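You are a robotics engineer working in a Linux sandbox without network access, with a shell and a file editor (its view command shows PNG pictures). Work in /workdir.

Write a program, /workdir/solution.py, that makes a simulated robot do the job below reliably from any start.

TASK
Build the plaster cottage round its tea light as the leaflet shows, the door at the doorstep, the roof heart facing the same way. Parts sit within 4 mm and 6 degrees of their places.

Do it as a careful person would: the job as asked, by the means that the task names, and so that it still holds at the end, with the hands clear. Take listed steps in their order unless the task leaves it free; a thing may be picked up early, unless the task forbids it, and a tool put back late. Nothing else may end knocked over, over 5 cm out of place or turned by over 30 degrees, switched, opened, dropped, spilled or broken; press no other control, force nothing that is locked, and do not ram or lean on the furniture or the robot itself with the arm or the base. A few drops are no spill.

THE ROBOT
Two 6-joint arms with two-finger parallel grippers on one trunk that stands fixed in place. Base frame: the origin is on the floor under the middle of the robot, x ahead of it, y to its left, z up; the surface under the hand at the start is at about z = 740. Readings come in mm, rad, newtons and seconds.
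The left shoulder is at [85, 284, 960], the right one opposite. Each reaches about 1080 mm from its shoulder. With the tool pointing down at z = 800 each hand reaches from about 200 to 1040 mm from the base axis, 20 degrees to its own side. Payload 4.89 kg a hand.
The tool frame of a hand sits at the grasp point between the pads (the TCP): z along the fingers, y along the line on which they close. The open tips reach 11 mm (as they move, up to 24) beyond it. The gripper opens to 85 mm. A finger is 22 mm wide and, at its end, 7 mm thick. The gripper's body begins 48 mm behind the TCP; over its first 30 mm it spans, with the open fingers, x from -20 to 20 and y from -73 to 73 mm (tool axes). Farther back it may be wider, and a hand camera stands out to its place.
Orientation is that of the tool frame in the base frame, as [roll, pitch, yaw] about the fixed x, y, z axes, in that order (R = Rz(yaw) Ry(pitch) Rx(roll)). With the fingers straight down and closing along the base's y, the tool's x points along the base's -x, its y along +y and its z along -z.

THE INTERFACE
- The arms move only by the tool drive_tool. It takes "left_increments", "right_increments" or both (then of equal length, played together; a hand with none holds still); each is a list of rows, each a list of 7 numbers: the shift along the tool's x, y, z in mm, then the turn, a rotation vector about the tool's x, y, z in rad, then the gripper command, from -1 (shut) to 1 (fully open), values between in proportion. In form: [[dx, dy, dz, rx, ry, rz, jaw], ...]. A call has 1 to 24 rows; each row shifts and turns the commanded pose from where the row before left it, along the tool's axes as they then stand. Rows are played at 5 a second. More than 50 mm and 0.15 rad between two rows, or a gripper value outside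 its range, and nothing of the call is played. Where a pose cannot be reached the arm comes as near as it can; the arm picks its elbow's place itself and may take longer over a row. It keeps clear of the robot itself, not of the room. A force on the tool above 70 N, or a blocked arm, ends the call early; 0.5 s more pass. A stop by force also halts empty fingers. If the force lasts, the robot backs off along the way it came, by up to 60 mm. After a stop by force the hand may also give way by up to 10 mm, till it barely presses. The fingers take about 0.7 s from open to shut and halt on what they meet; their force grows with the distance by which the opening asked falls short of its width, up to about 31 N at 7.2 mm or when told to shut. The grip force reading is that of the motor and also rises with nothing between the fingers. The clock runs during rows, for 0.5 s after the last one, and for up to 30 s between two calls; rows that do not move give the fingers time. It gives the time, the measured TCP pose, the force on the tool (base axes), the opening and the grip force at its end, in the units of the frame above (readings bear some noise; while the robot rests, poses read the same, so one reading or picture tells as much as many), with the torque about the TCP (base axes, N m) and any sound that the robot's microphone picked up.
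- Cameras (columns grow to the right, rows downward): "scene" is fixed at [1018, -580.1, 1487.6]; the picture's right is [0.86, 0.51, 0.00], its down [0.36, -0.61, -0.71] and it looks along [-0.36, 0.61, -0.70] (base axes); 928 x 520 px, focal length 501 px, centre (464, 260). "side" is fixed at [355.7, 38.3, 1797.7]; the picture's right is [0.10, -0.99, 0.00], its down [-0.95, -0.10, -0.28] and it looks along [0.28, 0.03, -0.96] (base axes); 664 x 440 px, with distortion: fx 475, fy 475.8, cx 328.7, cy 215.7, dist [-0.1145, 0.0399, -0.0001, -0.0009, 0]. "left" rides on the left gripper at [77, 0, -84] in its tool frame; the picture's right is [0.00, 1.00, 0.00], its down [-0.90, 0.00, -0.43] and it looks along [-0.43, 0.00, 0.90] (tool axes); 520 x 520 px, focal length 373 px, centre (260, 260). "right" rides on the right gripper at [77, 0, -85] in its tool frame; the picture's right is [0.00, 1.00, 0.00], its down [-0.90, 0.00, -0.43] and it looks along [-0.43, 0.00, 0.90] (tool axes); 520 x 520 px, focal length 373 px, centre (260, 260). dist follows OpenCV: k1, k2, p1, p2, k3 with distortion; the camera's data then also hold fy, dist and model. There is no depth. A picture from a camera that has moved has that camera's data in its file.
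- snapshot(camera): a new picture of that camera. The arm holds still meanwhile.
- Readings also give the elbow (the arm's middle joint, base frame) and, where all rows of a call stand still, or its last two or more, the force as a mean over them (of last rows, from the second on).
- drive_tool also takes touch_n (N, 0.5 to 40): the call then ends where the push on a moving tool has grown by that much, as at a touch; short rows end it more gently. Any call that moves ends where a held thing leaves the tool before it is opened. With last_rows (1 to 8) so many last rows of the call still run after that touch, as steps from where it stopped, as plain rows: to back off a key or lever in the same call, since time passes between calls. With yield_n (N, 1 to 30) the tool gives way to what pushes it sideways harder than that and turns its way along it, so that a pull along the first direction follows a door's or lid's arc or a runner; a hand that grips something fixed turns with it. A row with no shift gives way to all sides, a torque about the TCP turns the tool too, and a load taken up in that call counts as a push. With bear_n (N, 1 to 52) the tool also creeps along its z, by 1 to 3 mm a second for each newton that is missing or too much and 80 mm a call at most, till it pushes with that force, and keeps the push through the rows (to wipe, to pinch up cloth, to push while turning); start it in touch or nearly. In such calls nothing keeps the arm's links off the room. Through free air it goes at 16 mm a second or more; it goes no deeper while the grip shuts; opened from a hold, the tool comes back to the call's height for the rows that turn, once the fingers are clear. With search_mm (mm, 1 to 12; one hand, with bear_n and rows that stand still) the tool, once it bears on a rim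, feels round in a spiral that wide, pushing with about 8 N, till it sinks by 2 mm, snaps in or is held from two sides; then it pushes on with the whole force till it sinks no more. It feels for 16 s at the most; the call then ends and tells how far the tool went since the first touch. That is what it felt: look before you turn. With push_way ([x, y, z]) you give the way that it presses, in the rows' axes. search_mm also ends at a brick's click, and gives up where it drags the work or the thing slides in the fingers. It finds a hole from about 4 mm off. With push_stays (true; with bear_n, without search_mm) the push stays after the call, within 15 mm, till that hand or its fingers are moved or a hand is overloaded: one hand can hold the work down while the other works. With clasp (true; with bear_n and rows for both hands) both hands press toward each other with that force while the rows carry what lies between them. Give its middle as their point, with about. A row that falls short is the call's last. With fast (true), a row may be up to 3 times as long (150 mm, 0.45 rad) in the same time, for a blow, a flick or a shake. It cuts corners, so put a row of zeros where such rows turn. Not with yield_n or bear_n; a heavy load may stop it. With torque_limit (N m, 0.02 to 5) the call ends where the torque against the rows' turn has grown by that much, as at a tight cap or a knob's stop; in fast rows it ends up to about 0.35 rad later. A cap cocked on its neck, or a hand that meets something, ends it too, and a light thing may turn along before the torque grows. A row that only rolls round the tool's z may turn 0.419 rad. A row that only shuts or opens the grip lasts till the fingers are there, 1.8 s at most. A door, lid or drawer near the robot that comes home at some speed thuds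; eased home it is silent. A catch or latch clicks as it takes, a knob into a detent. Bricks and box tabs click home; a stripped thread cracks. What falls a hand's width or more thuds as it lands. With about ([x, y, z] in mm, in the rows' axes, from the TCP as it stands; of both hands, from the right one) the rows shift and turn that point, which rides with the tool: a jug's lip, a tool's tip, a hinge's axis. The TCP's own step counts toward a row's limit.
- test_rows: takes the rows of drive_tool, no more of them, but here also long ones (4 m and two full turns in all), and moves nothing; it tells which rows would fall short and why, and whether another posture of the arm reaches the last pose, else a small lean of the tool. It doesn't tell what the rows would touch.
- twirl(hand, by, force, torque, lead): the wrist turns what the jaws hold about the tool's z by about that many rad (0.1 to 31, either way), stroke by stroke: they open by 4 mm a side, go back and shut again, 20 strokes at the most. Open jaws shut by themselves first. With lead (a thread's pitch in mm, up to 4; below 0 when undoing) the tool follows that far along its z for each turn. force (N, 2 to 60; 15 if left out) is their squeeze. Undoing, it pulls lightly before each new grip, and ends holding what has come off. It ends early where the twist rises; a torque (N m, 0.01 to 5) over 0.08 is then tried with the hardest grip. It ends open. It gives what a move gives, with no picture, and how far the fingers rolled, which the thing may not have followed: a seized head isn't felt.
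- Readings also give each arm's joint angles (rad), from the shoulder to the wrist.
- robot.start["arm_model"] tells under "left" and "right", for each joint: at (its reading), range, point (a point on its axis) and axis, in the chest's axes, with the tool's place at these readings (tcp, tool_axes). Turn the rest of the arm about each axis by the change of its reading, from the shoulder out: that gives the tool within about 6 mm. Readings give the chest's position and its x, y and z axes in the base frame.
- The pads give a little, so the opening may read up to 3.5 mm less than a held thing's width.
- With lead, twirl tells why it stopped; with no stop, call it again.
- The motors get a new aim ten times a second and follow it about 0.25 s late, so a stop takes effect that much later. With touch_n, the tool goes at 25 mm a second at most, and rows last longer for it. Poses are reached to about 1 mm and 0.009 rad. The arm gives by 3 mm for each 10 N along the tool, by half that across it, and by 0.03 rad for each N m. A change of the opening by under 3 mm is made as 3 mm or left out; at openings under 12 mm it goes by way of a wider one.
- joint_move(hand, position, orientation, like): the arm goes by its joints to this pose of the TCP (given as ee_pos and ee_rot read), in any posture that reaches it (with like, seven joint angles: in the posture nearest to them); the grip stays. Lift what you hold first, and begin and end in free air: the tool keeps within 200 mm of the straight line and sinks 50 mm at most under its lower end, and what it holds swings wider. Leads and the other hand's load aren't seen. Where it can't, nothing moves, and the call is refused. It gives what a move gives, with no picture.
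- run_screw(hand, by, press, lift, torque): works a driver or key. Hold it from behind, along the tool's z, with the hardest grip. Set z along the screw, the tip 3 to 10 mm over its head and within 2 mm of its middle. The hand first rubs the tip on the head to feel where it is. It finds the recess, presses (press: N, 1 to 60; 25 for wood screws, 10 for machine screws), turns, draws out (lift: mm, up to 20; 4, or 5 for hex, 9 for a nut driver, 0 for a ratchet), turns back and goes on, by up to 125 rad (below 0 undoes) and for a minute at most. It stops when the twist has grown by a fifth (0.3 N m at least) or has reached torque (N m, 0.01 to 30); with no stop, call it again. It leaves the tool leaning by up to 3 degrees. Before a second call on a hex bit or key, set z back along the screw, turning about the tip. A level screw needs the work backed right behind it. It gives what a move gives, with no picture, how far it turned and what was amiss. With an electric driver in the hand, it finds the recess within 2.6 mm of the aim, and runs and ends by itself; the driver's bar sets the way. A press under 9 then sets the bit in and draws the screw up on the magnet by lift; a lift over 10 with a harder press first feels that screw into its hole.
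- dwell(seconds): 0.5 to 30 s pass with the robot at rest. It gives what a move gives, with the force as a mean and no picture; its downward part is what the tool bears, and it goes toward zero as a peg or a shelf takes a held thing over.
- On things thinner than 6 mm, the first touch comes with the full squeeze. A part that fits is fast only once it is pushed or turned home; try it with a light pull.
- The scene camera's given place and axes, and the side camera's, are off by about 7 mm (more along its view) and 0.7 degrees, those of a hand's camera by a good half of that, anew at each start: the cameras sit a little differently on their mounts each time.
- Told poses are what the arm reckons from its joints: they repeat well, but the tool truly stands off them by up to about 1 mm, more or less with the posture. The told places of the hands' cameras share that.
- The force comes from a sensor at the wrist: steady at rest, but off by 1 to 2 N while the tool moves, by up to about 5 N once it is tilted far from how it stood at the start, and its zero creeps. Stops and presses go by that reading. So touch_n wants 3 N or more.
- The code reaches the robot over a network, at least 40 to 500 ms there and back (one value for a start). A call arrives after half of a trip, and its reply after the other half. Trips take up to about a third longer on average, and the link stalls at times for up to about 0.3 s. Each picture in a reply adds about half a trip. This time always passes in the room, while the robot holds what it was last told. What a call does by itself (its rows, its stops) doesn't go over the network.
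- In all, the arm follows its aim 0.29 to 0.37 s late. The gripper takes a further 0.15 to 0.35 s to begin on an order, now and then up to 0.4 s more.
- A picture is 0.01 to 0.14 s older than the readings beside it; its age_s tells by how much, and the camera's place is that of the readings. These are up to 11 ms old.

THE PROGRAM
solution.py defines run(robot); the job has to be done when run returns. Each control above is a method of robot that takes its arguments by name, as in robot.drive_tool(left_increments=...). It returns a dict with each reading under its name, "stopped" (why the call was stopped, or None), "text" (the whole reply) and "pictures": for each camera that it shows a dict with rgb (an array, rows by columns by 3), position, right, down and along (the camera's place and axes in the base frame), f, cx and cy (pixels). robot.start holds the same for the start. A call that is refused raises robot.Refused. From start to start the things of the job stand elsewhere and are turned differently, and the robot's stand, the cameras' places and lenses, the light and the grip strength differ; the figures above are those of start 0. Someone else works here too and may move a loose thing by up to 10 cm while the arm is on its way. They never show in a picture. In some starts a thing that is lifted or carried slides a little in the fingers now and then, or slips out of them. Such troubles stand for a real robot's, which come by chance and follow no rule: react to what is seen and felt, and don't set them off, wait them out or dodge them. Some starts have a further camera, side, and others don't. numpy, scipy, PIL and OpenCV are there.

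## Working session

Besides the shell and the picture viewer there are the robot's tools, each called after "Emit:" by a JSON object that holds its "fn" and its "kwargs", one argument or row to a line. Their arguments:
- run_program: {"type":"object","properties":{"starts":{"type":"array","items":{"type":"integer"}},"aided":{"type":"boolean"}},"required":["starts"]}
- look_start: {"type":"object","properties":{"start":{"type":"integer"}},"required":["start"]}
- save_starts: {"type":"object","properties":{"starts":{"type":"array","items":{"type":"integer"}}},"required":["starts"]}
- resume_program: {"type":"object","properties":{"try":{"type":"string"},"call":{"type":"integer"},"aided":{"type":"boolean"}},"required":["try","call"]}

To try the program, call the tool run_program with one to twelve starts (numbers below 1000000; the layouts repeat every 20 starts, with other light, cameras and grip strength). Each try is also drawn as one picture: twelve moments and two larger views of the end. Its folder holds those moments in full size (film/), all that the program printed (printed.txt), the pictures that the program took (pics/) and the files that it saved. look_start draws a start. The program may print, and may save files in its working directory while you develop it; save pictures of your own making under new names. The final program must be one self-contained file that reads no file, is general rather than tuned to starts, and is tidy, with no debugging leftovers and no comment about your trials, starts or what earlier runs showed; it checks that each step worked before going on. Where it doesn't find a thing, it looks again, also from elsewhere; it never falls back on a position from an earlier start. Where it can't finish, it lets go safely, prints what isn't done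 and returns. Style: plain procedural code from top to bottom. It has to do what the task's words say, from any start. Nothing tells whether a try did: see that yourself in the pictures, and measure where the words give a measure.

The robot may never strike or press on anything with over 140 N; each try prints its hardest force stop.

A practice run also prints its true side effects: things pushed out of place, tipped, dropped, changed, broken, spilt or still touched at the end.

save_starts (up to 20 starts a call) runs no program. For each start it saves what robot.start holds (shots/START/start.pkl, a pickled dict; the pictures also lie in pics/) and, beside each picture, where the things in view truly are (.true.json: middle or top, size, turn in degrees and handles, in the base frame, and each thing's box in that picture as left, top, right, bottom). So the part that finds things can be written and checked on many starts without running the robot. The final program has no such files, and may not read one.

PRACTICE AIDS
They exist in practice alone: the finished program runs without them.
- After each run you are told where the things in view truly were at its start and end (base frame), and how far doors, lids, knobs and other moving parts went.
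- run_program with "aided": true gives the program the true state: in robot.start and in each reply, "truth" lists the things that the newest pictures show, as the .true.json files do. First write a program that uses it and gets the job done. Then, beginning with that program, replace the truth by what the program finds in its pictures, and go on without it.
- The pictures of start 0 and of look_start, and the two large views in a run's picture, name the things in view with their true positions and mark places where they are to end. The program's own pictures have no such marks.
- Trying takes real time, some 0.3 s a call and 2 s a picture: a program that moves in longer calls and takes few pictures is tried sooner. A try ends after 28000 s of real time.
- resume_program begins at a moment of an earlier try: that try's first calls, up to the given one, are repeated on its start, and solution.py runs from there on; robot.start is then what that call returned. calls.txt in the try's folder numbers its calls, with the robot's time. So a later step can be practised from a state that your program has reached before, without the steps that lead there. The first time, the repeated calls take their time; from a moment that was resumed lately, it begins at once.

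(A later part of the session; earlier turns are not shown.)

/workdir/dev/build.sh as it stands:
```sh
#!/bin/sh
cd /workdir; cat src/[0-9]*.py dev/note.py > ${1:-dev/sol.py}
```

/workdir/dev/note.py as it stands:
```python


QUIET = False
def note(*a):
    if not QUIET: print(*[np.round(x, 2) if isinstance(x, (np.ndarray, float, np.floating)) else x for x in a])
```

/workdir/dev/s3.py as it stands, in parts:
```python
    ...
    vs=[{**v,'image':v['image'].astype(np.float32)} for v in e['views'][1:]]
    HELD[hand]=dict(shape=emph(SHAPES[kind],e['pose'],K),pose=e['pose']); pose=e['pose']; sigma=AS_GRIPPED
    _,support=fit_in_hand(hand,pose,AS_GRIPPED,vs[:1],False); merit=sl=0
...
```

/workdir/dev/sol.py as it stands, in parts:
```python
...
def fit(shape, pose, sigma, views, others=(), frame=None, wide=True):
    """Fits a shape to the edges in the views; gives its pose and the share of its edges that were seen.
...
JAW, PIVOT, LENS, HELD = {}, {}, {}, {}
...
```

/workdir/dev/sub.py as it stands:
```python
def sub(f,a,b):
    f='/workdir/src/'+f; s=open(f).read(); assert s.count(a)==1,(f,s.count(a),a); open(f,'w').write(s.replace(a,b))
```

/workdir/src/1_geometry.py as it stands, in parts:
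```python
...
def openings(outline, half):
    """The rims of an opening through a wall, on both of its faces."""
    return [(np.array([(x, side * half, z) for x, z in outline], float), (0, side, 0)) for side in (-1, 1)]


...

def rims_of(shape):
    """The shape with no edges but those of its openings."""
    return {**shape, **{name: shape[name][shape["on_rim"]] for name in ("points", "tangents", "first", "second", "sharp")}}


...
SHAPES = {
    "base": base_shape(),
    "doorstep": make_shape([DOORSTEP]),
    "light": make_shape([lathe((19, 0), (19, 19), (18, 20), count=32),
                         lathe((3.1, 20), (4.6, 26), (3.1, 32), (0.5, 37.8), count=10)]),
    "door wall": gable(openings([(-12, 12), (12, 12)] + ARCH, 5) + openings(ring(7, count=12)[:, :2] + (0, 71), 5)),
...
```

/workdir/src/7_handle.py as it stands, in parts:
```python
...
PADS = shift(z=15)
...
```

```bash
cd /workdir; cat src/5_survey.py src/6_plan.py
```

```text
# ---------------------------------------------------------------- looking round

SURVEY = {"right": [(470, -330, 0, 0), (620, -250, 140, 0), (760, -320, 0, 10), (760, -60, 0, 10),
                    (740, -40, -100, 0), (500, -40, -70, 0)],
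          "left": [(470, 120, 30, 0), (740, 120, -30, 10), (700, 180, 100, 0), (760, 335, -10, 10),
                   (640, 300, -140, 0), (450, 330, -10, 0)]}
GABLES = ("door wall", "heart wall")
WALLS = GABLES + ("side wall",)


def overview(variant):
    """Views of the whole table from high up; each variant looks from other places."""
    views = []
    for hand, stations in SURVEY.items():
        for x, y, yaw, pitch in stations:
            aside = np.array([np.sin(2.0 * variant), np.sin(3.7 * variant)])
            station = shift(x + 25 * aside[0], y + 40 * aside[1], TABLE + 360) @ turn("z", yaw * (1 - aside[0] ** 2 / 3))
            if travel(hand, station @ turn("y", -pitch) @ DOWN):
                views.append(take_view(hand))
    return views


def views_of(hand, point, count, distance, slant=0):
    """Views of a point from up to count sides; a slant makes them more oblique."""
    stations = []
    for yaw in range(0, 360, 30):
        for lean in (0, 15, 30):
            pose = shift(*point) @ turn("y", -lean) @ turn("z", yaw) @ DOWN @ turn("y", -slant) @ shift(z=-distance)
            if strain(hand, pose) < 2 and room(hand, pose, JAW[hand], solids()) > 15:
                stations.append((posture(hand, pose)[2], yaw, pose))
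                break
    stations.sort(key=lambda station: station[0])
    chosen = np.unique(np.linspace(0, len(stations) - 1, min(count, len(stations))).round().astype(int))
    return [take_view(hand) for k in chosen if travel(hand, stations[k][2])]


def close_views(point):
    """Oblique views of a point from all round, by the nearer hand."""
    return views_of("left" if point[1] > 0 else "right", point, 5, 160, 15)


def calibrate_cameras(views):
    """Finds the base roughly, then each camera's mount from far and near views of it."""
    full = carve(views)
    THINGS.clear()
    find_on_table(["leaflet"] * 2, full[0], views, 0.3)
    if find_on_table(["base"], full[0], views, 0.3):
        return False
    map_clutter(full)
    for hand in HANDS:
        calibrate(hand, views)
        if calibrate(hand, views + views_of(hand, apply(known("base")["pose"], (0, 0, 20)), 4, 140)) < 3:
            return False
    return True


def cottage():
    """The base and all that is built on it."""
    return [known("base")] + [thing for thing in THINGS if thing.get("step")]


def done(step):
    return any(thing.get("step") is step for thing in THINGS)


def measure_cottage(views, others=(), start=None):
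    """Finds the cottage near where it was, or near another start; tells whether it was seen there."""
    pieces = cottage()
    seats = [inverse(pieces[0]["pose"]) @ thing["pose"] for thing in pieces]
    start = pieces[0]["pose"] if start is None else start
    whole = joined([(SHAPES[thing["kind"]], seat) for thing, seat in zip(pieces, seats)])
    pose, support = fit(whole, shift(z=TABLE - start[2, 3]) @ start, (2, 2, 0.5, 0, 0, 1), views,
                        solids(*pieces) + list(others))
    note("cottage", support, untwist(inverse(start) @ pose), pose[2, 3])  #DEV
    if support > 0.5:
        for thing, seat in zip(pieces, seats):
            thing["pose"] = twist(untwist(pose @ seat))
    return support > 0.5


def cottage_views():
    return close_views(apply(known("base")["pose"], (0, 0, 20 + 5 * len(cottage()))))


def find_doorstep(views):
    """Turns the cottage round if its doorstep is at the other end; tells whether the doorstep was seen."""
    base = known("base")
    here, there = (fit(SHAPES["doorstep"], base["pose"] @ turn("z", yaw), (0.5, 0.5, 0, 0, 0, 0.3), views,
                       solids(base), wide=False)[1] for yaw in (0, 180))
    note("doorstep", here, there)  #DEV
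    if there > here:
        about = base["pose"] @ turn("z", 180) @ inverse(base["pose"])
        for thing in cottage():
            thing["pose"] = about @ thing["pose"]
    return abs(here - there) > 0.15


def in_place(pose, step):
    """Whether a part at this pose sits in a step's seat."""
    middle = shift(*SHAPES[step["kind"]]["middle"])
    distance, angle = min((apart(seat_of(step) @ middle, pose @ same @ middle)
                           for same in likenesses(step["kind"])), key=lambda offset: offset[1])
    return distance < 2.5 and angle < 3.5


def doubtful(views):
    """The built-in parts that the views show away from their seats or not at all, each with its support there."""
    doubts = []
    for thing in cottage()[1:]:
        shape, others = SHAPES[thing["kind"]], solids(thing)
        if in_sight(shape, thing["pose"], views, others):
            _, seated = fit(shape, thing["pose"], (0.7, 0.7, 0.3, 0.5, 0.5, 0.7), views, others, wide=False)
            pose, loose = fit(shape, thing["pose"], (2, 2, 2, 3, 3, 3), views, others)
            note("built", thing["kind"], seated, loose, untwist(inverse(thing["pose"]) @ pose))  #DEV
            if seated < 0.4 and loose < 0.6 or loose > seated + 0.08 and not in_place(pose, thing["step"]):
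                note("!! doubt", thing["kind"], seated, loose)  #DEV
                doubts.append((thing, seated))
    return doubts


def find_astray(kind, near, views, least):
    """Looks for a part in any attitude round a point, in the views and then from close by; gives it, or None."""
    shape, sigma = SHAPES[kind], (2, 2, 2, 3, 3, 3)
    grooves = rack_slots() + [seat_of(step) for step in STEPS if step["kind"] == kind] if kind in WALLS else []
    leaning = [groove @ turn("x", lean) for groove in grooves for lean in (-18, -11, 11, 18)]
    fits = [recognise(kind, pose, sigma, views, solids()) for pose in leaning + tumbled_matches(kind, near, views)]
    pose, support = max(fits, key=lambda f: f[1])
    note("astray", kind, near, support, apply(pose, shape["middle"]), pose[:3, 2])  #DEV
    near = apply(pose, shape["middle"]) if support > 0.6 else np.r_[near[:2], TABLE + 30]
    views = views + close_views(near)
    fits += [recognise(kind, pose, sigma, views, solids()) for pose in tumbled_matches(kind, near, views)]
    if adopt([(kind, pose) for pose, support in fits if support > 0.45], [kind], views, sigma, least):
        note("!! not found", kind, max(f[1] for f in fits))  #DEV
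        return None
    THINGS[-1]["tumbled"] = True
    note("found", kind, THINGS[-1]["support"], middle_of(THINGS[-1]), THINGS[-1]["pose"][:3, 2])  #DEV
    return THINGS[-1]


def review_cottage(views):
    """Takes back the steps whose parts have left their seats, and counts in parts that lie in a seat."""
    doubts = doubtful(views)
    for thing, _ in doubts:
        forget(thing)
    for thing, support in doubts:
        if not find_astray(thing["kind"], middle_of(thing), views, max(0.6, support + 0.08)) and support > 0.35:
            THINGS.append(thing)
    for step, thing in itertools.product(STEPS, THINGS):
        if not done(step) and "step" not in thing and thing["kind"] == step["kind"] and in_place(thing["pose"], step):
            thing.update(step=step, pose=seat_of(step))


def take_stock(views):
    """Finds everything anew; tells whether the cottage was seen."""
    full, wanted = carve(views), [step["kind"] for step in STEPS if not done(step)]
    elsewhere = footprint_matches("base", full[0], 3)
    if not any(measure_cottage(views, start=start) for start in [None] + elsewhere):
        return False
    STATE["last seen"] += [(thing["kind"], middle_of(thing)) for thing in THINGS if "step" not in thing]
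    THINGS[:] = cottage()
    find_on_table(["leaflet"] * 2, full[0], views, 0.4)
    find_on_table(["rack"], full[0], views, 0.35)
    missing = find_in_rack([kind for kind in wanted if kind in WALLS], views)
    missing = find_on_table(missing + [kind for kind in wanted if kind not in WALLS], full[0], views, 0.75)
    find_on_table(["mould"] * 2, full[0], views, 0.55)
    map_clutter(full)
    note("stock", [(t["kind"], *np.round(t["pose"][:2, 3]).tolist(), round(float(t["support"]), 2)) for t in THINGS if not t.get("step")]); note("missing", missing)  #DEV
    near_views = cottage_views()
    if not (measure_cottage(views + near_views) and find_doorstep(near_views)):
        return False
    for kind in missing:
        for near in likely_places(kind, full[0]):
            if find_astray(kind, near, views + near_views, 0.62):
                break
    review_cottage(views + near_views)
    map_clutter(full)
    return True


def likely_places(kind, floor):
    """Where to look for a missing part: where it was last seen, and where the table is not accounted for."""
    places = [place for seen, place in STATE["last seen"][::-1] if seen == kind
              and all(np.linalg.norm(middle_of(thing) - place) > 15 for thing in THINGS if thing["kind"] == kind)]
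    floor = np.where(covered(THINGS, 3), 0, floor).astype(np.float32)
    return places[:1] + [pose[:3, 3] for pose in footprint_matches("light", floor, 2)]


# ---------------------------------------------------------------- planning a grip

SLAB_SEAT = shift(48.1, 0, FLOOR + 63.4) @ turn("y", 35) @ shift(-24.4, 0, -5)
# Each step: the part, its seat on the base, the walls that it has to fit, and the heights
# above the seat at which it enters something.
STEPS = [
    {"name": "tea light", "kind": "light", "seat": shift(z=FLOOR), "fits": (), "entries": (8,)},
    {"name": "door wall", "kind": "door wall", "seat": shift(0, -45.1, FLOOR), "fits": (), "entries": (8,)},
    {"name": "heart wall", "kind": "heart wall", "seat": shift(0, 45.1, FLOOR), "fits": (), "entries": (8,)},
    *({"name": f"{name} side wall", "kind": "side wall", "seat": turn("z", yaw) @ shift(40, 0, FLOOR) @ turn("z", 90),
       "fits": GABLES, "entries": (73, 8)} for name, yaw in (("first", 0), ("second", 180))),
    *({"name": f"{name} roof slab", "kind": "slab", "seat": turn("z", yaw) @ SLAB_SEAT,
       "fits": GABLES, "entries": (9,)} for name, yaw in (("first", 0), ("second", 180))),
    {"name": "ridge beam", "kind": "beam", "seat": shift(z=FLOOR + RIDGE), "fits": GABLES, "entries": (25.4,)},
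    {"name": "roof heart", "kind": "heart", "seat": shift(0, -45.1, FLOOR + RIDGE + 13),
     "fits": GABLES[:1], "entries": (12.4,)},
    {"name": "chimney", "kind": "chimney", "seat": shift(0, 45.1, FLOOR + RIDGE + 13),
     "fits": GABLES[1:], "entries": (12.4,)},
]
# Each grip: its middle, the turn of its closing line from the part's y, its width, how far
# the fingertips may pass the middle, and how much it is disliked.
GRIPS = {
    "light": [((0, 0, 15), 0, 38, 5.5, 0)],
    "door wall": [((x, 0, 75), 0, 10, 14, abs(x) / 40) for x in (0, -10, 10)],
    "heart wall": [((x, 0, 75), 0, 10, 14, abs(x) / 40) for x in (0, -10, 10)],
    "side wall": [((0, 0, 54), 0, 10, 12, 0)],
    "slab": [((5, 0, 19), 0, 22, 6, 0)],
    "beam": [((0, 0, 8), 90, 28, 6, 0)],
    "heart": [((0, 0, 35), 0, 12, 10, 0), ((0, 0, 40), 90, 35.8, 10, 3)],
    "chimney": [((0, 0, 29), 0, 21.8, 10, 0)],
}
# Further grips that only serve to stand a fallen part up, and the turn that lays each part on its side.
FACE_GRIPS = [((x, 0, z), 0, 10, 8, 3) for x in (-28, 28) for z in (11, 50)]
DOWEL_GRIPS = [((0, 0, z), yaw, 4, 2, abs(yaw - 90) / 45) for z in (106, 113) for yaw in (0, 90)]
RESCUE_GRIPS = {"door wall": DOWEL_GRIPS + FACE_GRIPS, "heart wall": DOWEL_GRIPS + FACE_GRIPS,
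                "side wall": [((0, 0, z), 90, 78, 2, 1 + abs(z - 32) / 10) for z in (32, 16, 48)] + FACE_GRIPS,
                "slab": [((0, 0, 2.5), 0, 77, 2, 2), ((0, 0, 8), 90, 47.7, 4, 2)],
                "light": [((0, 0, 10), 0, 38, 5, 0)], "chimney": [((0, 0, 22), 0, 21.8, 5, 0)],
                "heart": [((0, 0, 38), 90, 35.8, 2, 2)]}
SIDEWAYS = {"slab": ("y", 70), "heart": ("x", 97), "light": ("y", 90), "chimney": ("y", 90)}
LOOK = 70  # how far the hand stands back to look at a part


def seat_of(step):
    """Where a step's part belongs, given how the walls that it has to fit have come to stand."""
    base = known("base")["pose"]
    offsets = [(inverse(base) @ thing["pose"] - thing["step"]["seat"])[:2, 3]
               for thing in THINGS if "step" in thing and thing["kind"] in step["fits"]]
    x, y = np.mean(offsets, axis=0) if offsets else (0, 0)
    return base @ shift(0 if step["kind"] == "side wall" else x, y) @ step["seat"]


def likenesses(kind):
    """The turns that leave a part looking the same."""
    turns = [turn("z", yaw) for yaw in range(0, 360, max(15, TURNS.get(kind, 180)))]
    return turns + [same @ shift(z=13) @ DOWN for same in turns if kind == "beam"]


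def attitudes(kind):
    """The ways to leave a part on the table, the best first: upright, then on either side."""
    axis, angle = SIDEWAYS.get(kind, ("x", 90))
    return [[np.eye(4)], [turn(axis, angle), turn(axis, -angle)]]


def resting_places(thing, turns):
    """Poses, in these attitudes and all headings, on the freest spots in the middle of the table."""
    others, shape = [other for other in THINGS if other is not thing], SHAPES[thing["kind"]]
    free = cv2.distanceTransform(np.uint8(~covered(others, 0)), cv2.DIST_L2, 5) * CELL
    cells = GRID_CORNER + CELL * np.indices(GRID_SIZE).transpose(1, 2, 0)
    merit = (np.minimum(np.minimum(free, STATE["clutter"][0]), 85)
             - np.linalg.norm((cells - (600, 0)) * (0.2, 0.1), axis=2) - 100 * (cells[..., 0] < 450))
    poses = []
    for _ in range(3):
        spot = cells[np.unravel_index(merit.argmax(), GRID_SIZE)]
        merit[np.linalg.norm(cells - spot, axis=2) < 90] = -np.inf
        for attitude, yaw in itertools.product(turns, range(0, 360, 30)):
            pose = turn("z", yaw) @ attitude @ shift(*-shape["middle"])
            pose = shift(*spot, TABLE - apply(pose, shape["corners"])[:, 2].min()) @ pose
            if gap(shape, pose, solids(thing)) > 18 and clutter_gap(apply(pose, shape["corners"])) > 12:
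                poses.append(pose)
    return poses


def raised(tool, height):
    """A tool pose drawn back, as steeply as the fingers' planes allow."""
    return shift(*height * unit((0, 0, 1) - tool[2, 1] * tool[:3, 1])) @ tool


def effort(hand, pose):
    """How awkward a tool pose is for an arm; infinite where it cannot work at and above it."""
    lean = np.degrees(np.arccos(np.clip(-pose[2, 2], -1, 1)))
    if lean > 58:
        return np.inf
    across = max(0, -pose[1, 3] if hand == "left" else pose[1, 3])
    return (max(strain(hand, pose), strain(hand, raised(pose, LOOK))) + (lean / 25) ** 2 + across / 200
            + abs(posture(hand, pose)[2]) / 300)


def ranked(hand, poses, grasp):
    """The poses of a part at which a hand can work with this grip, with their efforts, the easiest first."""
    choices = [(effort(hand, pose @ grasp), pose) for pose in poses]
    return sorted((choice for choice in choices if choice[0] < np.inf), key=lambda choice: choice[0])


def best_end(hand, choices, grasp, width, spread, thing):
    """The cost and the part's pose of the easiest of the choices at which the fingers have room to spread."""
    best, others = (np.inf, None), solids(thing)
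    for cost, pose in choices:
        if cost >= best[0]:
            break
        tool, itself = pose @ grasp, [(SHAPES[thing["kind"]], pose)]
        if room(hand, tool, width, others, limit=2) > 1.1 < room(hand, tool, width + spread, others + itself, limit=2):
            space = min(room(hand, raised(tool, 9), width + spread, others, limit=8),
                        room(hand, raised(tool, 30), width + spread, others + itself, limit=2) + 6.5,
                        room(hand, raised(tool, LOOK), 85, others, limit=12) - 4)
            if space > 0 and cost + (8 - space) / 2 < best[0]:
                best = (cost + (8 - space) / 2, pose)
    return best


def weakness(kind, grasp, width):
    """A cost for small contact with the pads, and for hiding the part from the hand's camera."""
    shape = SHAPES[kind]
    pad = np.array([(x, width / 2 - 1.6, fingertip(width) - z) for x in range(-10, 11) for z in np.arange(0.5, 30)])
    area = min(np.sum(solid_gaps(shape, apply(grasp, pad * (1, side, 1))).min(1) < 0) for side in (-1, 1))
    hidden = apply(inverse(grasp), shape["middle"])[0] < -25 or kind in GABLES and hides(
        shape, apply(grasp, (70, 0, -84)), np.array([(-45.2, 0, 15), (45.2, 0, 15)]), 0).all()
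    return 60 / area + 5 * hidden if area > 26 else np.inf


def crushes(kind, grasp, width):
    """Whether fingers that shut on a thin dowel could catch the plaster beside it."""
    return width < 6 and any(gap(gripper(7), grasp @ shift(x, 0, 2), [(SHAPES[kind], np.eye(4))], 1) < 0 for x in (-2, 2))


def plan_grip(thing, goals, grips):
    """The easiest hand and grip to take a part to one of the goals, or None."""
    kind, options, best = thing["kind"], [], {"cost": np.inf}
    sources = [thing["pose"] @ same for same in likenesses(kind)]
    for hand, grip, lean, flip in itertools.product(HANDS, grips, range(-180, 180, 9), (0, 180)):
        middle, yaw, width, depth, dislike = grip
        grasp = (shift(*middle) @ turn("z", yaw) @ turn("y", lean) @ DOWN @ turn("z", flip)
                 @ shift(z=depth - fingertip(width)))
        starts = ranked(hand, sources, grasp)
        ends = starts and ranked(hand, goals, grasp)
        if ends:
            options.append((dislike + starts[0][0] + ends[0][0], dislike, hand, grasp, width, starts, ends))
    for least, dislike, hand, deepest, width, starts, ends in sorted(options, key=lambda option: option[0]):
        for back in np.arange(0, 9.5, 0.75):
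            grasp = deepest @ shift(z=-back)
            drawback = back / 4 + weakness(kind, grasp, width) if least < best["cost"] else np.inf
            if least + drawback >= best["cost"]:
                break
            if crushes(kind, grasp, width):
                continue
            taking, source = best_end(hand, starts[:4], grasp, width, OPENING, thing)
            if taking < np.inf:
                leaving, target = best_end(hand, ends[:8], grasp, width, RELEASE, thing)
                if dislike + drawback + taking + leaving < best["cost"]:
                    best = {"cost": dislike + drawback + taking + leaving, "thing": thing, "hand": hand,
                            "pose": grasp, "width": width, "source": source, "target": target}
    return best if best["cost"] < np.inf else None


def plan_placing(step, things):
    """The easiest grip that takes one of these parts, if it stands fairly upright, to a step's seat; or None."""
    goals = [seat_of(step) @ same for same in likenesses(step["kind"])]
    plans = [plan_grip(thing, goals, GRIPS[step["kind"]]) for thing in things
             if any((thing["pose"] @ same)[2, 2] > 0.8 for same in likenesses(step["kind"]))]
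    return min(filter(None, plans), key=lambda plan: plan["cost"], default=None)


def neighbours(things):
    """The other loose parts that stand close to these, the closest first."""
    shapes = [(SHAPES[thing["kind"]], thing["pose"]) for thing in things]
    gaps = [(gap(SHAPES[other["kind"]], other["pose"], shapes, 50), other) for other in THINGS
            if other["kind"] in GRIPS and "step" not in other and not any(other is thing for thing in things)]
    return [other for distance, other in sorted(gaps, key=lambda pair: pair[0]) if distance < 50]


def plan_rescue(thing):
    """A grip that stands a part up on a free spot, or else lays it where such a grip can follow; or None."""
    grips, pose = GRIPS[thing["kind"]] + RESCUE_GRIPS.get(thing["kind"], []), thing["pose"]
    standing, lying = (resting_places(thing, turns) for turns in attitudes(thing["kind"]))
    direct = plan_grip(thing, standing, grips)
    for _ in range(0 if direct else 12):
        plan = plan_grip(thing, lying, grips)
        if not plan:
            break
        thing["pose"] = plan["target"]
        sequel = plan_grip(thing, standing, grips)
        thing["pose"] = pose
        if sequel:
            return plan
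        lying = [spot for spot in lying if np.abs(spot[:3, 2:] - plan["target"][:3, 2:]).max() > 0.6]
    return direct
```

```bash
cd /workdir; cat src/7_handle.py; cat dev/wrap.py dev/st.py
```

```text
# ---------------------------------------------------------------- picking and placing

NUDGES = [(0, 0), (0, 0), (0.9, 0), (-0.9, 0), (0, 0.9), (0, -0.9), (1, 1), (-1, -1), (1, -1), (-1, 1),
          (1.8, 0), (-1.8, 0), (0, 1.8), (0, -1.8)]
READS_SHORT = shift(x=0.35)  # a held part sits this much nearer to the hand's camera than its edges tell
AS_GRIPPED, AFTER_SLIDE = (0.4, 0.4, 0, 0.15, 0, 0.25), (1.5, 0.3, 2.5, 0.15, 3, 0.25)
PITCHES = (0, -7, 7, -15, 15, -25, 25, -36, 36, -48, 48, -60, 60, -75, 75, -90, 90)
PADS = shift(z=15)
SETBACKS = 5  # new beginnings that one step is granted


def holds(hand):
    """Whether the fingers are still held apart by the part."""
    return hand in HELD and 1.1 < reading(hand, "gripper_width") - JAW[hand] < SQUEEZE + 2.5


def held_pose(hand):
    return tool_pose(hand) @ HELD[hand]["pose"]


def steer(hand, goal, points, tolerance):
    """Brings points that ride with the tool above their places; the arm's aim comes in steps, so it retries."""
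    centre = shift(*np.mean(points, axis=0))
    for tries in range(8):
        errors = apply(goal, points) - apply(tool_pose(hand), points)
        note("steer", np.abs(errors[:, :2]).max())  #DEV
        if np.abs(errors / (1, 1, 3)).max() < tolerance + 0.04 * tries:
            break
        if tries % 2:
            aim = shift(*errors.mean(0)) @ tool_pose(hand)
        else:
            aim = goal @ centre @ twist(0.3 * np.sin(tries * np.array([0, 0, 0, 1, 2.2, 0]))) @ inverse(centre)
        if not move(hand, aim, 5, touch_n=6):
            return False
    return True


def lift(hand, height):
    return move(hand, raised(tool_pose(hand), height), 8)


def held_room(hand, pose, limit):
    return room(hand, pose, JAW[hand], solids(), HELD[hand], limit)


def lift_clear(hand):
    """Lifts the held part till it is clear of what stands round it; tells whether it is still held."""
    heights = (height for height in range(0, 220, 10) if held_room(hand, raised(tool_pose(hand), height), 16) > 15)
    lift(hand, next(heights, 150))
    return holds(hand)


def tip_up(hand):
    """Stands a leaning or lying wall up over its foot, as far as there is room, so that it lifts off freely."""
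    wall, shape = held_pose(hand), HELD[hand]["shape"]
    foot = apply(wall, shape["corners"][shape["corners"][:, 2] < 1])
    pivot, axis = shift(*foot[foot[:, 2].argmin()]), unit(np.cross(wall[:3, 2], (0, 0, 1)))
    tilt, way = np.degrees(np.arccos(wall[2, 2])), []
    for angle in np.linspace(0, tilt, 6 + int(tilt / 2)):
        about = pivot @ twist(np.r_[0, 0, 0, angle * axis]) @ inverse(pivot)
        pose = about @ tool_pose(hand)
        if (strain(hand, pose) == np.inf or room(hand, pose, JAW[hand], solids(), limit=1) < 0
                or gap(shape, about @ wall, solids(), 1) < -2.5):
            break
        way.append(pose)
    drive(hand, way, touch_n=6)


def fit_in_hand(hand, pose, sigma, views, wide=True):
    """Fits the held part, in the tool's frame, to views that may have been taken at different places."""
    views = [{**view, "camera": LENS[hand], "tool": np.eye(4)} for view in views]
    return fit(HELD[hand]["shape"], pose, sigma, views, (), PADS, wide)


def slide(before, after):
    """How a part has moved between the pads, from one pose in the hand to another."""
    return untwist(inverse(PADS) @ after @ inverse(before) @ PADS)


def likeliest_slide(hand, views, drops, pitches):
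    """The merit, support and pose of the slide that explains the views best; sinking is the likeliest kind."""
    before, down, results = HELD[hand]["pose"], unit(-views[-1]["tool"][2, :3] * (1, 0, 1)), []
    for drop, pitch in itertools.product(drops, pitches):
        start = PADS @ turn("y", pitch) @ inverse(PADS) @ shift(*drop * down) @ before
        pose, support = fit_in_hand(hand, start, AFTER_SLIDE, views)
        change = slide(before, pose)
        sunk = change[:3] @ down
        cost = 0.02 * max(0, -sunk - 0.5) + 0.008 * np.linalg.norm(change[:3] - sunk * down) + 0.002 * abs(change[4])
        results.append((support - cost, support, pose))
    return max(results, key=lambda result: result[0])


def measure_held(hand, view):
    """Finds how the part sits in the fingers; tells whether it was seen there.

    Depth and pitch stay as they were until two views, against different backgrounds, show that it has slid.
    """
    hold, views = HELD[hand], [view]
    _, support = fit_in_hand(hand, hold["pose"], AS_GRIPPED, views, False)
    if support < 0.78 or likeliest_slide(hand, views, [0], [0])[0] > support + 0.04:
        asides = [shift(z=15) @ tool_pose(hand) @ shift(x) for x in (10, -10, 0)]
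        lift(hand, 15)
        move(hand, max(asides, key=lambda pose: held_room(hand, pose, 6)), 5, touch_n=5)
        views.append(take_view(hand))
        _, support = fit_in_hand(hand, hold["pose"], AS_GRIPPED, views, False)
        merit, sliding, pose = likeliest_slide(hand, views, range(0, 36, 5), PITCHES)
        note("second look", support, merit, sliding, slide(hold["pose"], pose))  #DEV
        if merit > support + 0.055 and sliding > 0.72:
            hold.update(pose=pose, views=[], slid=True)
            support = sliding
    note("held", support, "SLID" * hold["slid"], slide(inverse(hold["grasp"]["pose"]), hold["pose"]), reading(hand, "gripper_width"))  #DEV
    if support < 0.6:
        return False
    hold["views"] += views
    sigma = AFTER_SLIDE if hold["slid"] else AS_GRIPPED
    hold["pose"], _ = fit_in_hand(hand, hold["pose"], sigma, hold["views"][-3:], False)
    return True


def let_go(hand):
    """Opens the fingers a little, draws the hand up and opens it fully."""
    hold = HELD.pop(hand)
    hold["thing"]["pose"] = tool_pose(hand) @ hold["pose"]
    set_jaw(hand, hold["grasp"]["width"] + RELEASE)
    lift(hand, LOOK)
    set_jaw(hand, 85)


def pick(grasp):
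    """Looks at a part, grips it and lifts it; tells whether it is in the hand."""
    hand, thing = grasp["hand"], grasp["thing"]
    shape, thing["pose"] = SHAPES[thing["kind"]], grasp["source"]
    if not travel(hand, raised(thing["pose"] @ grasp["pose"], LOOK)):
        return False
    pose, support = fit(shape, thing["pose"], (3, 3, 0, 0, 0, 3), [take_view(hand)], solids(thing))
    note("pick", thing["kind"], hand, support, untwist(inverse(thing["pose"]) @ pose), grasp["cost"])  #DEV
    if support < 0.6:
        return False
    thing["pose"], goal = pose, pose @ grasp["pose"]
    JAW[hand] = min(grasp["width"] + OPENING, 85)
    drive(hand, between(hand, tool_pose(hand), raised(goal, LOOK - 10), 12) + [raised(goal, LOOK - 10)] * 3)
    if not steer(hand, goal, [(0, 0, 15)], 0.6):
        lift(hand, LOOK)
        set_jaw(hand, 85)
        return False
    set_jaw(hand, grasp["width"] - SQUEEZE)
    centred = twist(untwist(inverse(tool_pose(hand)) @ goal) * (1, 0, 1, 0, 1, 0)) @ inverse(grasp["pose"])
    depth = fingertip(grasp["width"]) - apply(centred, shape["corners"])[:, 2].min()
    HELD[hand] = {"thing": thing, "shape": shape, "grasp": grasp, "pose": centred, "views": [take_view(hand)],
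                  "sag": 0.75 * min(depth, 40), "slid": thing.pop("tumbled", False)}
    note("gripped", reading(hand, "gripper_width"), reading(hand, "finger_force"), reading(hand, "force"), untwist(grasp["pose"] @ DOWN))  #DEV
    if holds(hand) and fit_in_hand(hand, centred, AFTER_SLIDE, HELD[hand]["views"])[1] > 0.55:
        if thing["kind"] in WALLS and -0.4 < pose[2, 2] < 0.997 < grasp["target"][2, 2]:
            tip_up(hand)
        if lift_clear(hand):
            return True
    let_go(hand)
    return False


def lower(hand, bottom, entry, last):
    """Lowers the held part through an entry; tells whether it passed untouched or, at the last, reached the bottom."""
    def height():
        return held_pose(hand)[2, 3] - bottom

    def descend(level, step, touch):
        return move(hand, shift(z=level - height()) @ tool_pose(hand), step, touch_n=touch)

    if not last:
        return descend(entry - 12, 0.7, 4)
    if descend(entry - 3.5, 0.7, 4):
        descend(-4, 1.5, 4)
    if 2 < height() < entry - 3:
        descend(-4, 1, 7)
    return height() < 2.4


def insert(hand, step):
    """Brings the held part over its seat and eases it home; tells whether it got there."""
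    hold, kind, shape = HELD[hand], step["kind"], HELD[hand]["shape"]
    foot, tolerance = shape["corners"][shape["corners"][:, 2] < 1], 0.3 if kind in WALLS else 0.45
    likeness = inverse(seat_of(step)) @ hold["grasp"]["target"]
    entries = step["entries"]
    if kind in GABLES and any(thing["kind"] == "side wall" for thing in cottage()):
        entries = (67,) + entries

    def tool_at(height, nudge=(0, 0)):
        return shift(z=height) @ seat_of(step) @ shift(*nudge) @ likeness @ inverse(READS_SHORT @ hold["pose"])

    def all_is_well(part_in_sight):
        view = take_view(hand)
        if not holds(hand) or part_in_sight and not measure_held(hand, view):
            return False
        if kind in WALLS and np.any(np.abs(slide(inverse(hold["grasp"]["pose"]), hold["pose"])) > (9, 9, 9, 6, 6, 6)):
            return False
        return (measure_cottage([view], [(shape, view["tool"] @ hold["pose"])]) and strain(hand, tool_at(0)) < np.inf
                and room(hand, tool_at(0), hold["grasp"]["width"], solids()) > -0.5)

    if not (travel(hand, tool_at(entries[0] + 22 + hold["sag"])) and all_is_well(True)):
        return False
    nudge = np.zeros(2)
    for entry in entries:
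        for nudge in nudge + NUDGES:
            if not (move(hand, tool_at(entry + 3.5, nudge), 3, touch_n=5)
                    and all_is_well(entry == entries[0] or kind in GABLES)):
                return False
            steer(hand, tool_at(entry + 3, nudge), apply(hold["pose"], foot), tolerance)
            through = lower(hand, seat_of(step)[2, 3], entry, entry == entries[-1])
            note("lowered", nudge, 0.0 if through and entry != entries[-1] else held_pose(hand)[2, 3] - seat_of(step)[2, 3], reading(hand, "force"), reading(hand, "torque"), untwist(inverse(seat_of(step) @ likeness) @ held_pose(hand)))  #DEV
            if not holds(hand):
                return False
            if through:
                break
            move(hand, shift(z=tool_at(entry + 4)[2, 3] - tool_pose(hand)[2, 3]) @ tool_pose(hand), 8)
        else:
            return False
    return True


def free_spot(hand, planned):
    """A pose on the table at which the hand can leave its part: a planned one, else upright if it can; or None."""
    hold = HELD[hand]
    grasp, as_it_hangs = inverse(hold["pose"]), twist(untwist(held_pose(hand)) * (0, 0, 0, 1, 1, 1))
    others = [resting_places(hold["thing"], turns) for turns in attitudes(hold["thing"]["kind"]) + [[as_it_hangs]]]
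    for spots in [planned] + others:
        for _, spot in ranked(hand, spots, grasp):
            if room(hand, spot @ grasp, hold["grasp"]["width"] + RELEASE, solids(), limit=1) > -0.5:
                return spot
    return None


def set_down(hand, planned=()):
    """Leaves the held part on a free spot; tells whether it met the table as expected."""
    hold, spot = HELD[hand], None
    for _ in range(2):
        if holds(hand) and lift_clear(hand) and not measure_held(hand, take_view(hand)):
            hold["sag"] = 90
        if holds(hand) and lift_clear(hand):
            spot = free_spot(hand, planned)
            if spot is not None and not travel(hand, shift(z=22 + hold["sag"]) @ spot @ inverse(hold["pose"])):
                spot = None
    if holds(hand):
        move(hand, shift(z=TABLE - tool_pose(hand)[2, 3]) @ tool_pose(hand), 1.2, touch_n=4)
    landed = holds(hand) and spot is not None and apart(held_pose(hand), spot)[0] < 6
    note("set down", landed, spot is not None and untwist(inverse(spot) @ held_pose(hand)), reading(hand, "force"))  #DEV
    let_go(hand)
    if landed:
        hold["thing"]["pose"] = spot
    return landed


# ---------------------------------------------------------------- the job

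def inspect(hand, thing, step):
    """Looks from three sides whether a part that was let go sits in its seat and has left the others in theirs."""
    shape, views = SHAPES[thing["kind"]], [take_view(hand)] + views_of(hand, middle_of(thing), 2, 150, 15)
    if not measure_cottage(views, [(shape, thing["pose"])]):
        return False
    seat = seat_of(step)
    pose, support = fit(shape, seat, (1.5, 1.5, 0, 0, 0, 2), views, solids(thing), seat @ shift(*shape["middle"]))
    note("inspect", step["name"], support, untwist(inverse(seat) @ pose))  #DEV
    thing.update(step=step, pose=pose if support > 0.6 and in_place(pose, step) else seat)
    return not doubtful(views)


def take_part(step):
    """Takes a part for a step; gives the grip, or None.

    If no grip leads to the seat, the part, or one that is in its way, is first set down elsewhere.
    """
    things = [thing for thing in THINGS if thing["kind"] == step["kind"] and "step" not in thing]
    for _ in range(5):
        grasp = plan_placing(step, things)
        if grasp:
            return grasp if pick(grasp) else None
        grasp = next(filter(None, map(plan_rescue, things + neighbours(things))), None)
        note("!! rescue", grasp and (grasp["hand"], grasp["cost"], untwist(grasp["pose"]), grasp["target"][:3, 2]))  #DEV
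        if not (grasp and pick(grasp) and set_down(grasp["hand"], [grasp["target"]])):
            break
    return None


def build():
    """Does the open steps in the leaflet's order; tells whether the cottage is then seen to be whole."""
    for step in STEPS:
        if done(step):
            continue
        note("=====", step["name"], STATE["reading"]["time"])  #DEV
        grasp = take_part(step)
        if not grasp:
            return False
        if not insert(grasp["hand"], step):
            note("!! insert failed", reading(grasp["hand"], "gripper_width"), tool_pose(grasp["hand"])[:3, 3])  #DEV
            set_down(grasp["hand"])
            return False
        let_go(grasp["hand"])
        if not inspect(grasp["hand"], grasp["thing"], step):
            note("!! inspect failed")  #DEV
            return False
    return not doubtful(cottage_views())


def run(robot):
    wake(robot)
    calibrated, setbacks = False, collections.Counter()
    for variant in itertools.count():
        views = overview(variant)
        calibrated = calibrated or calibrate_cameras(views)
        if calibrated and take_stock(views) and build():
            print("The cottage is built.")
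            break
        left = ", ".join(step["name"] for step in STEPS if not done(step))
        setbacks[left] += 1
        if setbacks[left] > SETBACKS:
            print("Not done:", left or "the last look at the cottage")
            break
    for hand in HANDS:
        travel(hand, PARKED[hand])


import pickle, traceback, os, re
LOG = open("log.txt", "w")
VIEWS = []
FITS = []
TRUTH = []
CALLS = [0]
def note(*a):
    print(*[np.round(x, 2) if isinstance(x, (np.ndarray, float, np.floating)) else x for x in a], file=LOG, flush=True)
np.set_printoptions(suppress=True, linewidth=200)
class Spy:
    def __init__(self, robot): self.robot = robot; self.start = robot.start; self.Refused = robot.Refused
    def __getattr__(self, name):
        def call(**k):
            r = getattr(self.robot, name)(**k); CALLS[0] += 1
            m = re.search(r"heard[^\n]*", r.get("text", ""))
            if m: note("!! SOUND", m.group(0), "call", CALLS[0])
            if name == "snapshot": TRUTH[:] = [r.get("truth")]
            return r
        return call
_take_view, _fit, _run = take_view, fit, run
def take_view(hand):
    v = _take_view(hand); v["n"] = len(VIEWS); v["time"] = STATE["reading"]["time"]
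    VIEWS.append({**v, "image": v["image"].astype(np.uint8), "mount": MOUNT[hand].copy(), "truth": TRUTH[0], "call": CALLS[0],
                  "things": [(t["kind"], t["pose"].copy(), t.get("step", {}).get("name")) for t in THINGS],
                  "held": {h: (HELD[h]["thing"]["kind"], HELD[h]["pose"].copy()) for h in HELD}})
    note("  view", v["n"], hand, v["time"], "call", CALLS[0])
    return v
def fit(shape, pose, sigma, views, others=(), frame=None, wide=True):
    r = _fit(shape, pose, sigma, views, others, frame, wide)
    if 0 < len(views) <= 4:
        for v in views:
            idx, w = visible_edges(shape, r[0], v, others)
            FITS.append((v["n"], next((k for k in SHAPES if SHAPES[k] is shape), "cottage"), r[1], pose, r[0],
                         project(v, apply(inverse(camera_pose(v)) @ r[0], shape["points"][idx])).astype(np.float32)))
    return r
def run(robot):
    try:
        _run(Spy(robot))
    except Exception:
        note(traceback.format_exc()); print("CRASH", traceback.format_exc()[-300:])
    note("end", STATE["reading"]["time"])
    pickle.dump((VIEWS, FITS), open("views.pkl", "wb"))
    pickle.dump((THINGS, STATE["clutter"].astype(np.float16), MOUNT, PIVOT, LENS), open("state.pkl", "wb"))
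"""st.py run : one compact line per start"""
import sys,glob,re
for d in sorted(glob.glob(f'/workdir/runs/{sys.argv[1]}*'),key=lambda d:int(d.split('start')[-1])):
    out=[];cur=None
    for l in open(d+'/log.txt'):
        if l.startswith('====='): out.append('|'+''.join(w[0] for w in l.split()[1:-1])+':')
        elif l.startswith('lowered'):
            h=float(re.search(r'[)\]] (\S+)',l).group(1)); out.append('.' if h<2 else f'({h:.0f})')
        elif 'SLID' in l:
            if not(out and out[-1].startswith('S')): v=l[l.index('[')+1:l.index(']')].split(); out.append(f'S[{float(v[0]):.0f},{float(v[2]):.0f},{float(v[4]):.0f}]')
        elif l.startswith('second look'): out.append('2')
        elif l.startswith('set down'): out.append(' down'+l.split()[2][0])
        elif l.startswith('found'): out.append(' found')
        elif l.startswith('doorstep'): out.append('ds'+'/'.join(l.split()[1:]))
        elif 'left the tool' in l: out.append('DROP')
        elif l.startswith('stock'): out.append(' survey ')
        elif l.startswith('missing') and '[]' not in l: out.append('miss'+l[7:].strip()[:40])
        elif l.startswith('!!'): out.append('!'+l[3:].strip()[:22]+'!')
        elif l.startswith('no way'): out.append('noway')
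        elif l.startswith('pick') and float(re.search(r'(left|right) (\S+)',l).group(2))<0.75: out.append('P'+re.search(r'(left|right) (\S+)',l).group(2))
        elif l.startswith('Traceback'): out.append('CRASH')
        elif l.startswith('end'): out.append(' t='+l.split()[1])
    print(d.split('start')[-1],''.join(out)[:int(sys.argv[2]) if len(sys.argv)>2 else 330])
```

```bash
cd /workdir/dev; export OMP_NUM_THREADS=1; sh build.sh; (timeout 550 python3 s3.py 1 "door wall,heart wall,heart" > o1.txt 2>&1 &) ; timeout 550 python3 s3.py 4 "door wall,heart wall,heart" > o2.txt 2>&1; sleep 5; cat o1.txt o2.txt
```

```text
1 door wall 84 looks 12 rms [0.55 0.45] 0 
1 heart wall 36 looks 5 rms [0.55 0.36] 0 
1 heart 29 looks 8 rms [0.7  0.48] 1 031_start76:135 est[-1. -0.] true[ 1. -0.]
4 door wall 84 looks 22 rms [0.54 0.47] 0 
4 heart wall 36 looks 18 rms [0.57 0.41] 0 
4 heart 29 looks 7 rms [0.68 0.53] 1 031_start76:135 est[-1. -0.] true[ 1. -0.]
```

```bash
cd /workdir/dev; python3 - <<'E'
from sub import sub
sub('1_geometry.py','''def rims_of(shape):
    """The shape with no edges but those of its openings."""
    return {**shape, **{name: shape[name][shape["on_rim"]] for name in ("points", "tangents", "first", "second", "sharp")}}
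''','''def recounted(shape, counts):
    """The shape with each of its edge points counted so many times."""
    names = ("points", "tangents", "first", "second", "sharp")
    return {**shape, **{name: np.repeat(shape[name], counts, 0) for name in names}}


def rims_of(shape):
    """The shape with no edges but those of its openings."""
    return recounted(shape, shape["on_rim"].astype(int))
''')
sub('7_handle.py','''    """Fits the held part, in the tool's frame, to views that may have been taken at different places."""
    views = [{**view, "camera": LENS[hand], "tool": np.eye(4)} for view in views]
    return fit(HELD[hand]["shape"], pose, sigma, views, (), PADS, wide)
''','''    """Fits the held part, in the tool's frame, to views that may have been taken at different places.

    A side wall's short edges are all that tells how deep it sits, so they count fourfold.
    """
    shape = HELD[hand]["shape"]
    if shape is SHAPES["side wall"]:
        shape = recounted(shape, np.where(np.abs(shape["tangents"][:, 1]) > 0.95, 4, 1))
    views = [{**view, "camera": LENS[hand], "tool": np.eye(4)} for view in views]
    return fit(shape, pose, sigma, views, (), PADS, wide)
''')
E
cd ..; sh dev/mk.sh; cd dev; export OMP_NUM_THREADS=1; timeout 500 python3 s3.py 1 "side wall"
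```

```text
1 side wall 76 looks 19 rms [0.66 1.41] 2 031_start69:170 est[-3.  9.] true[-1.  0.]; 031_start69:195 est[-3. 13.] true[0. 5.]
```

```bash
cd /workdir/dev; export OMP_NUM_THREADS=1; sed -i "s/shape=emph(SHAPES\[kind\],e\['pose'\],K)/shape=SHAPES[kind] if K==1 else emph(SHAPES[kind],e['pose'],K)/" s3.py; timeout 500 python3 s3.py 1 "side wall"
```

```text
1 side wall 76 looks 27 rms [0.5  0.45] 0 
```

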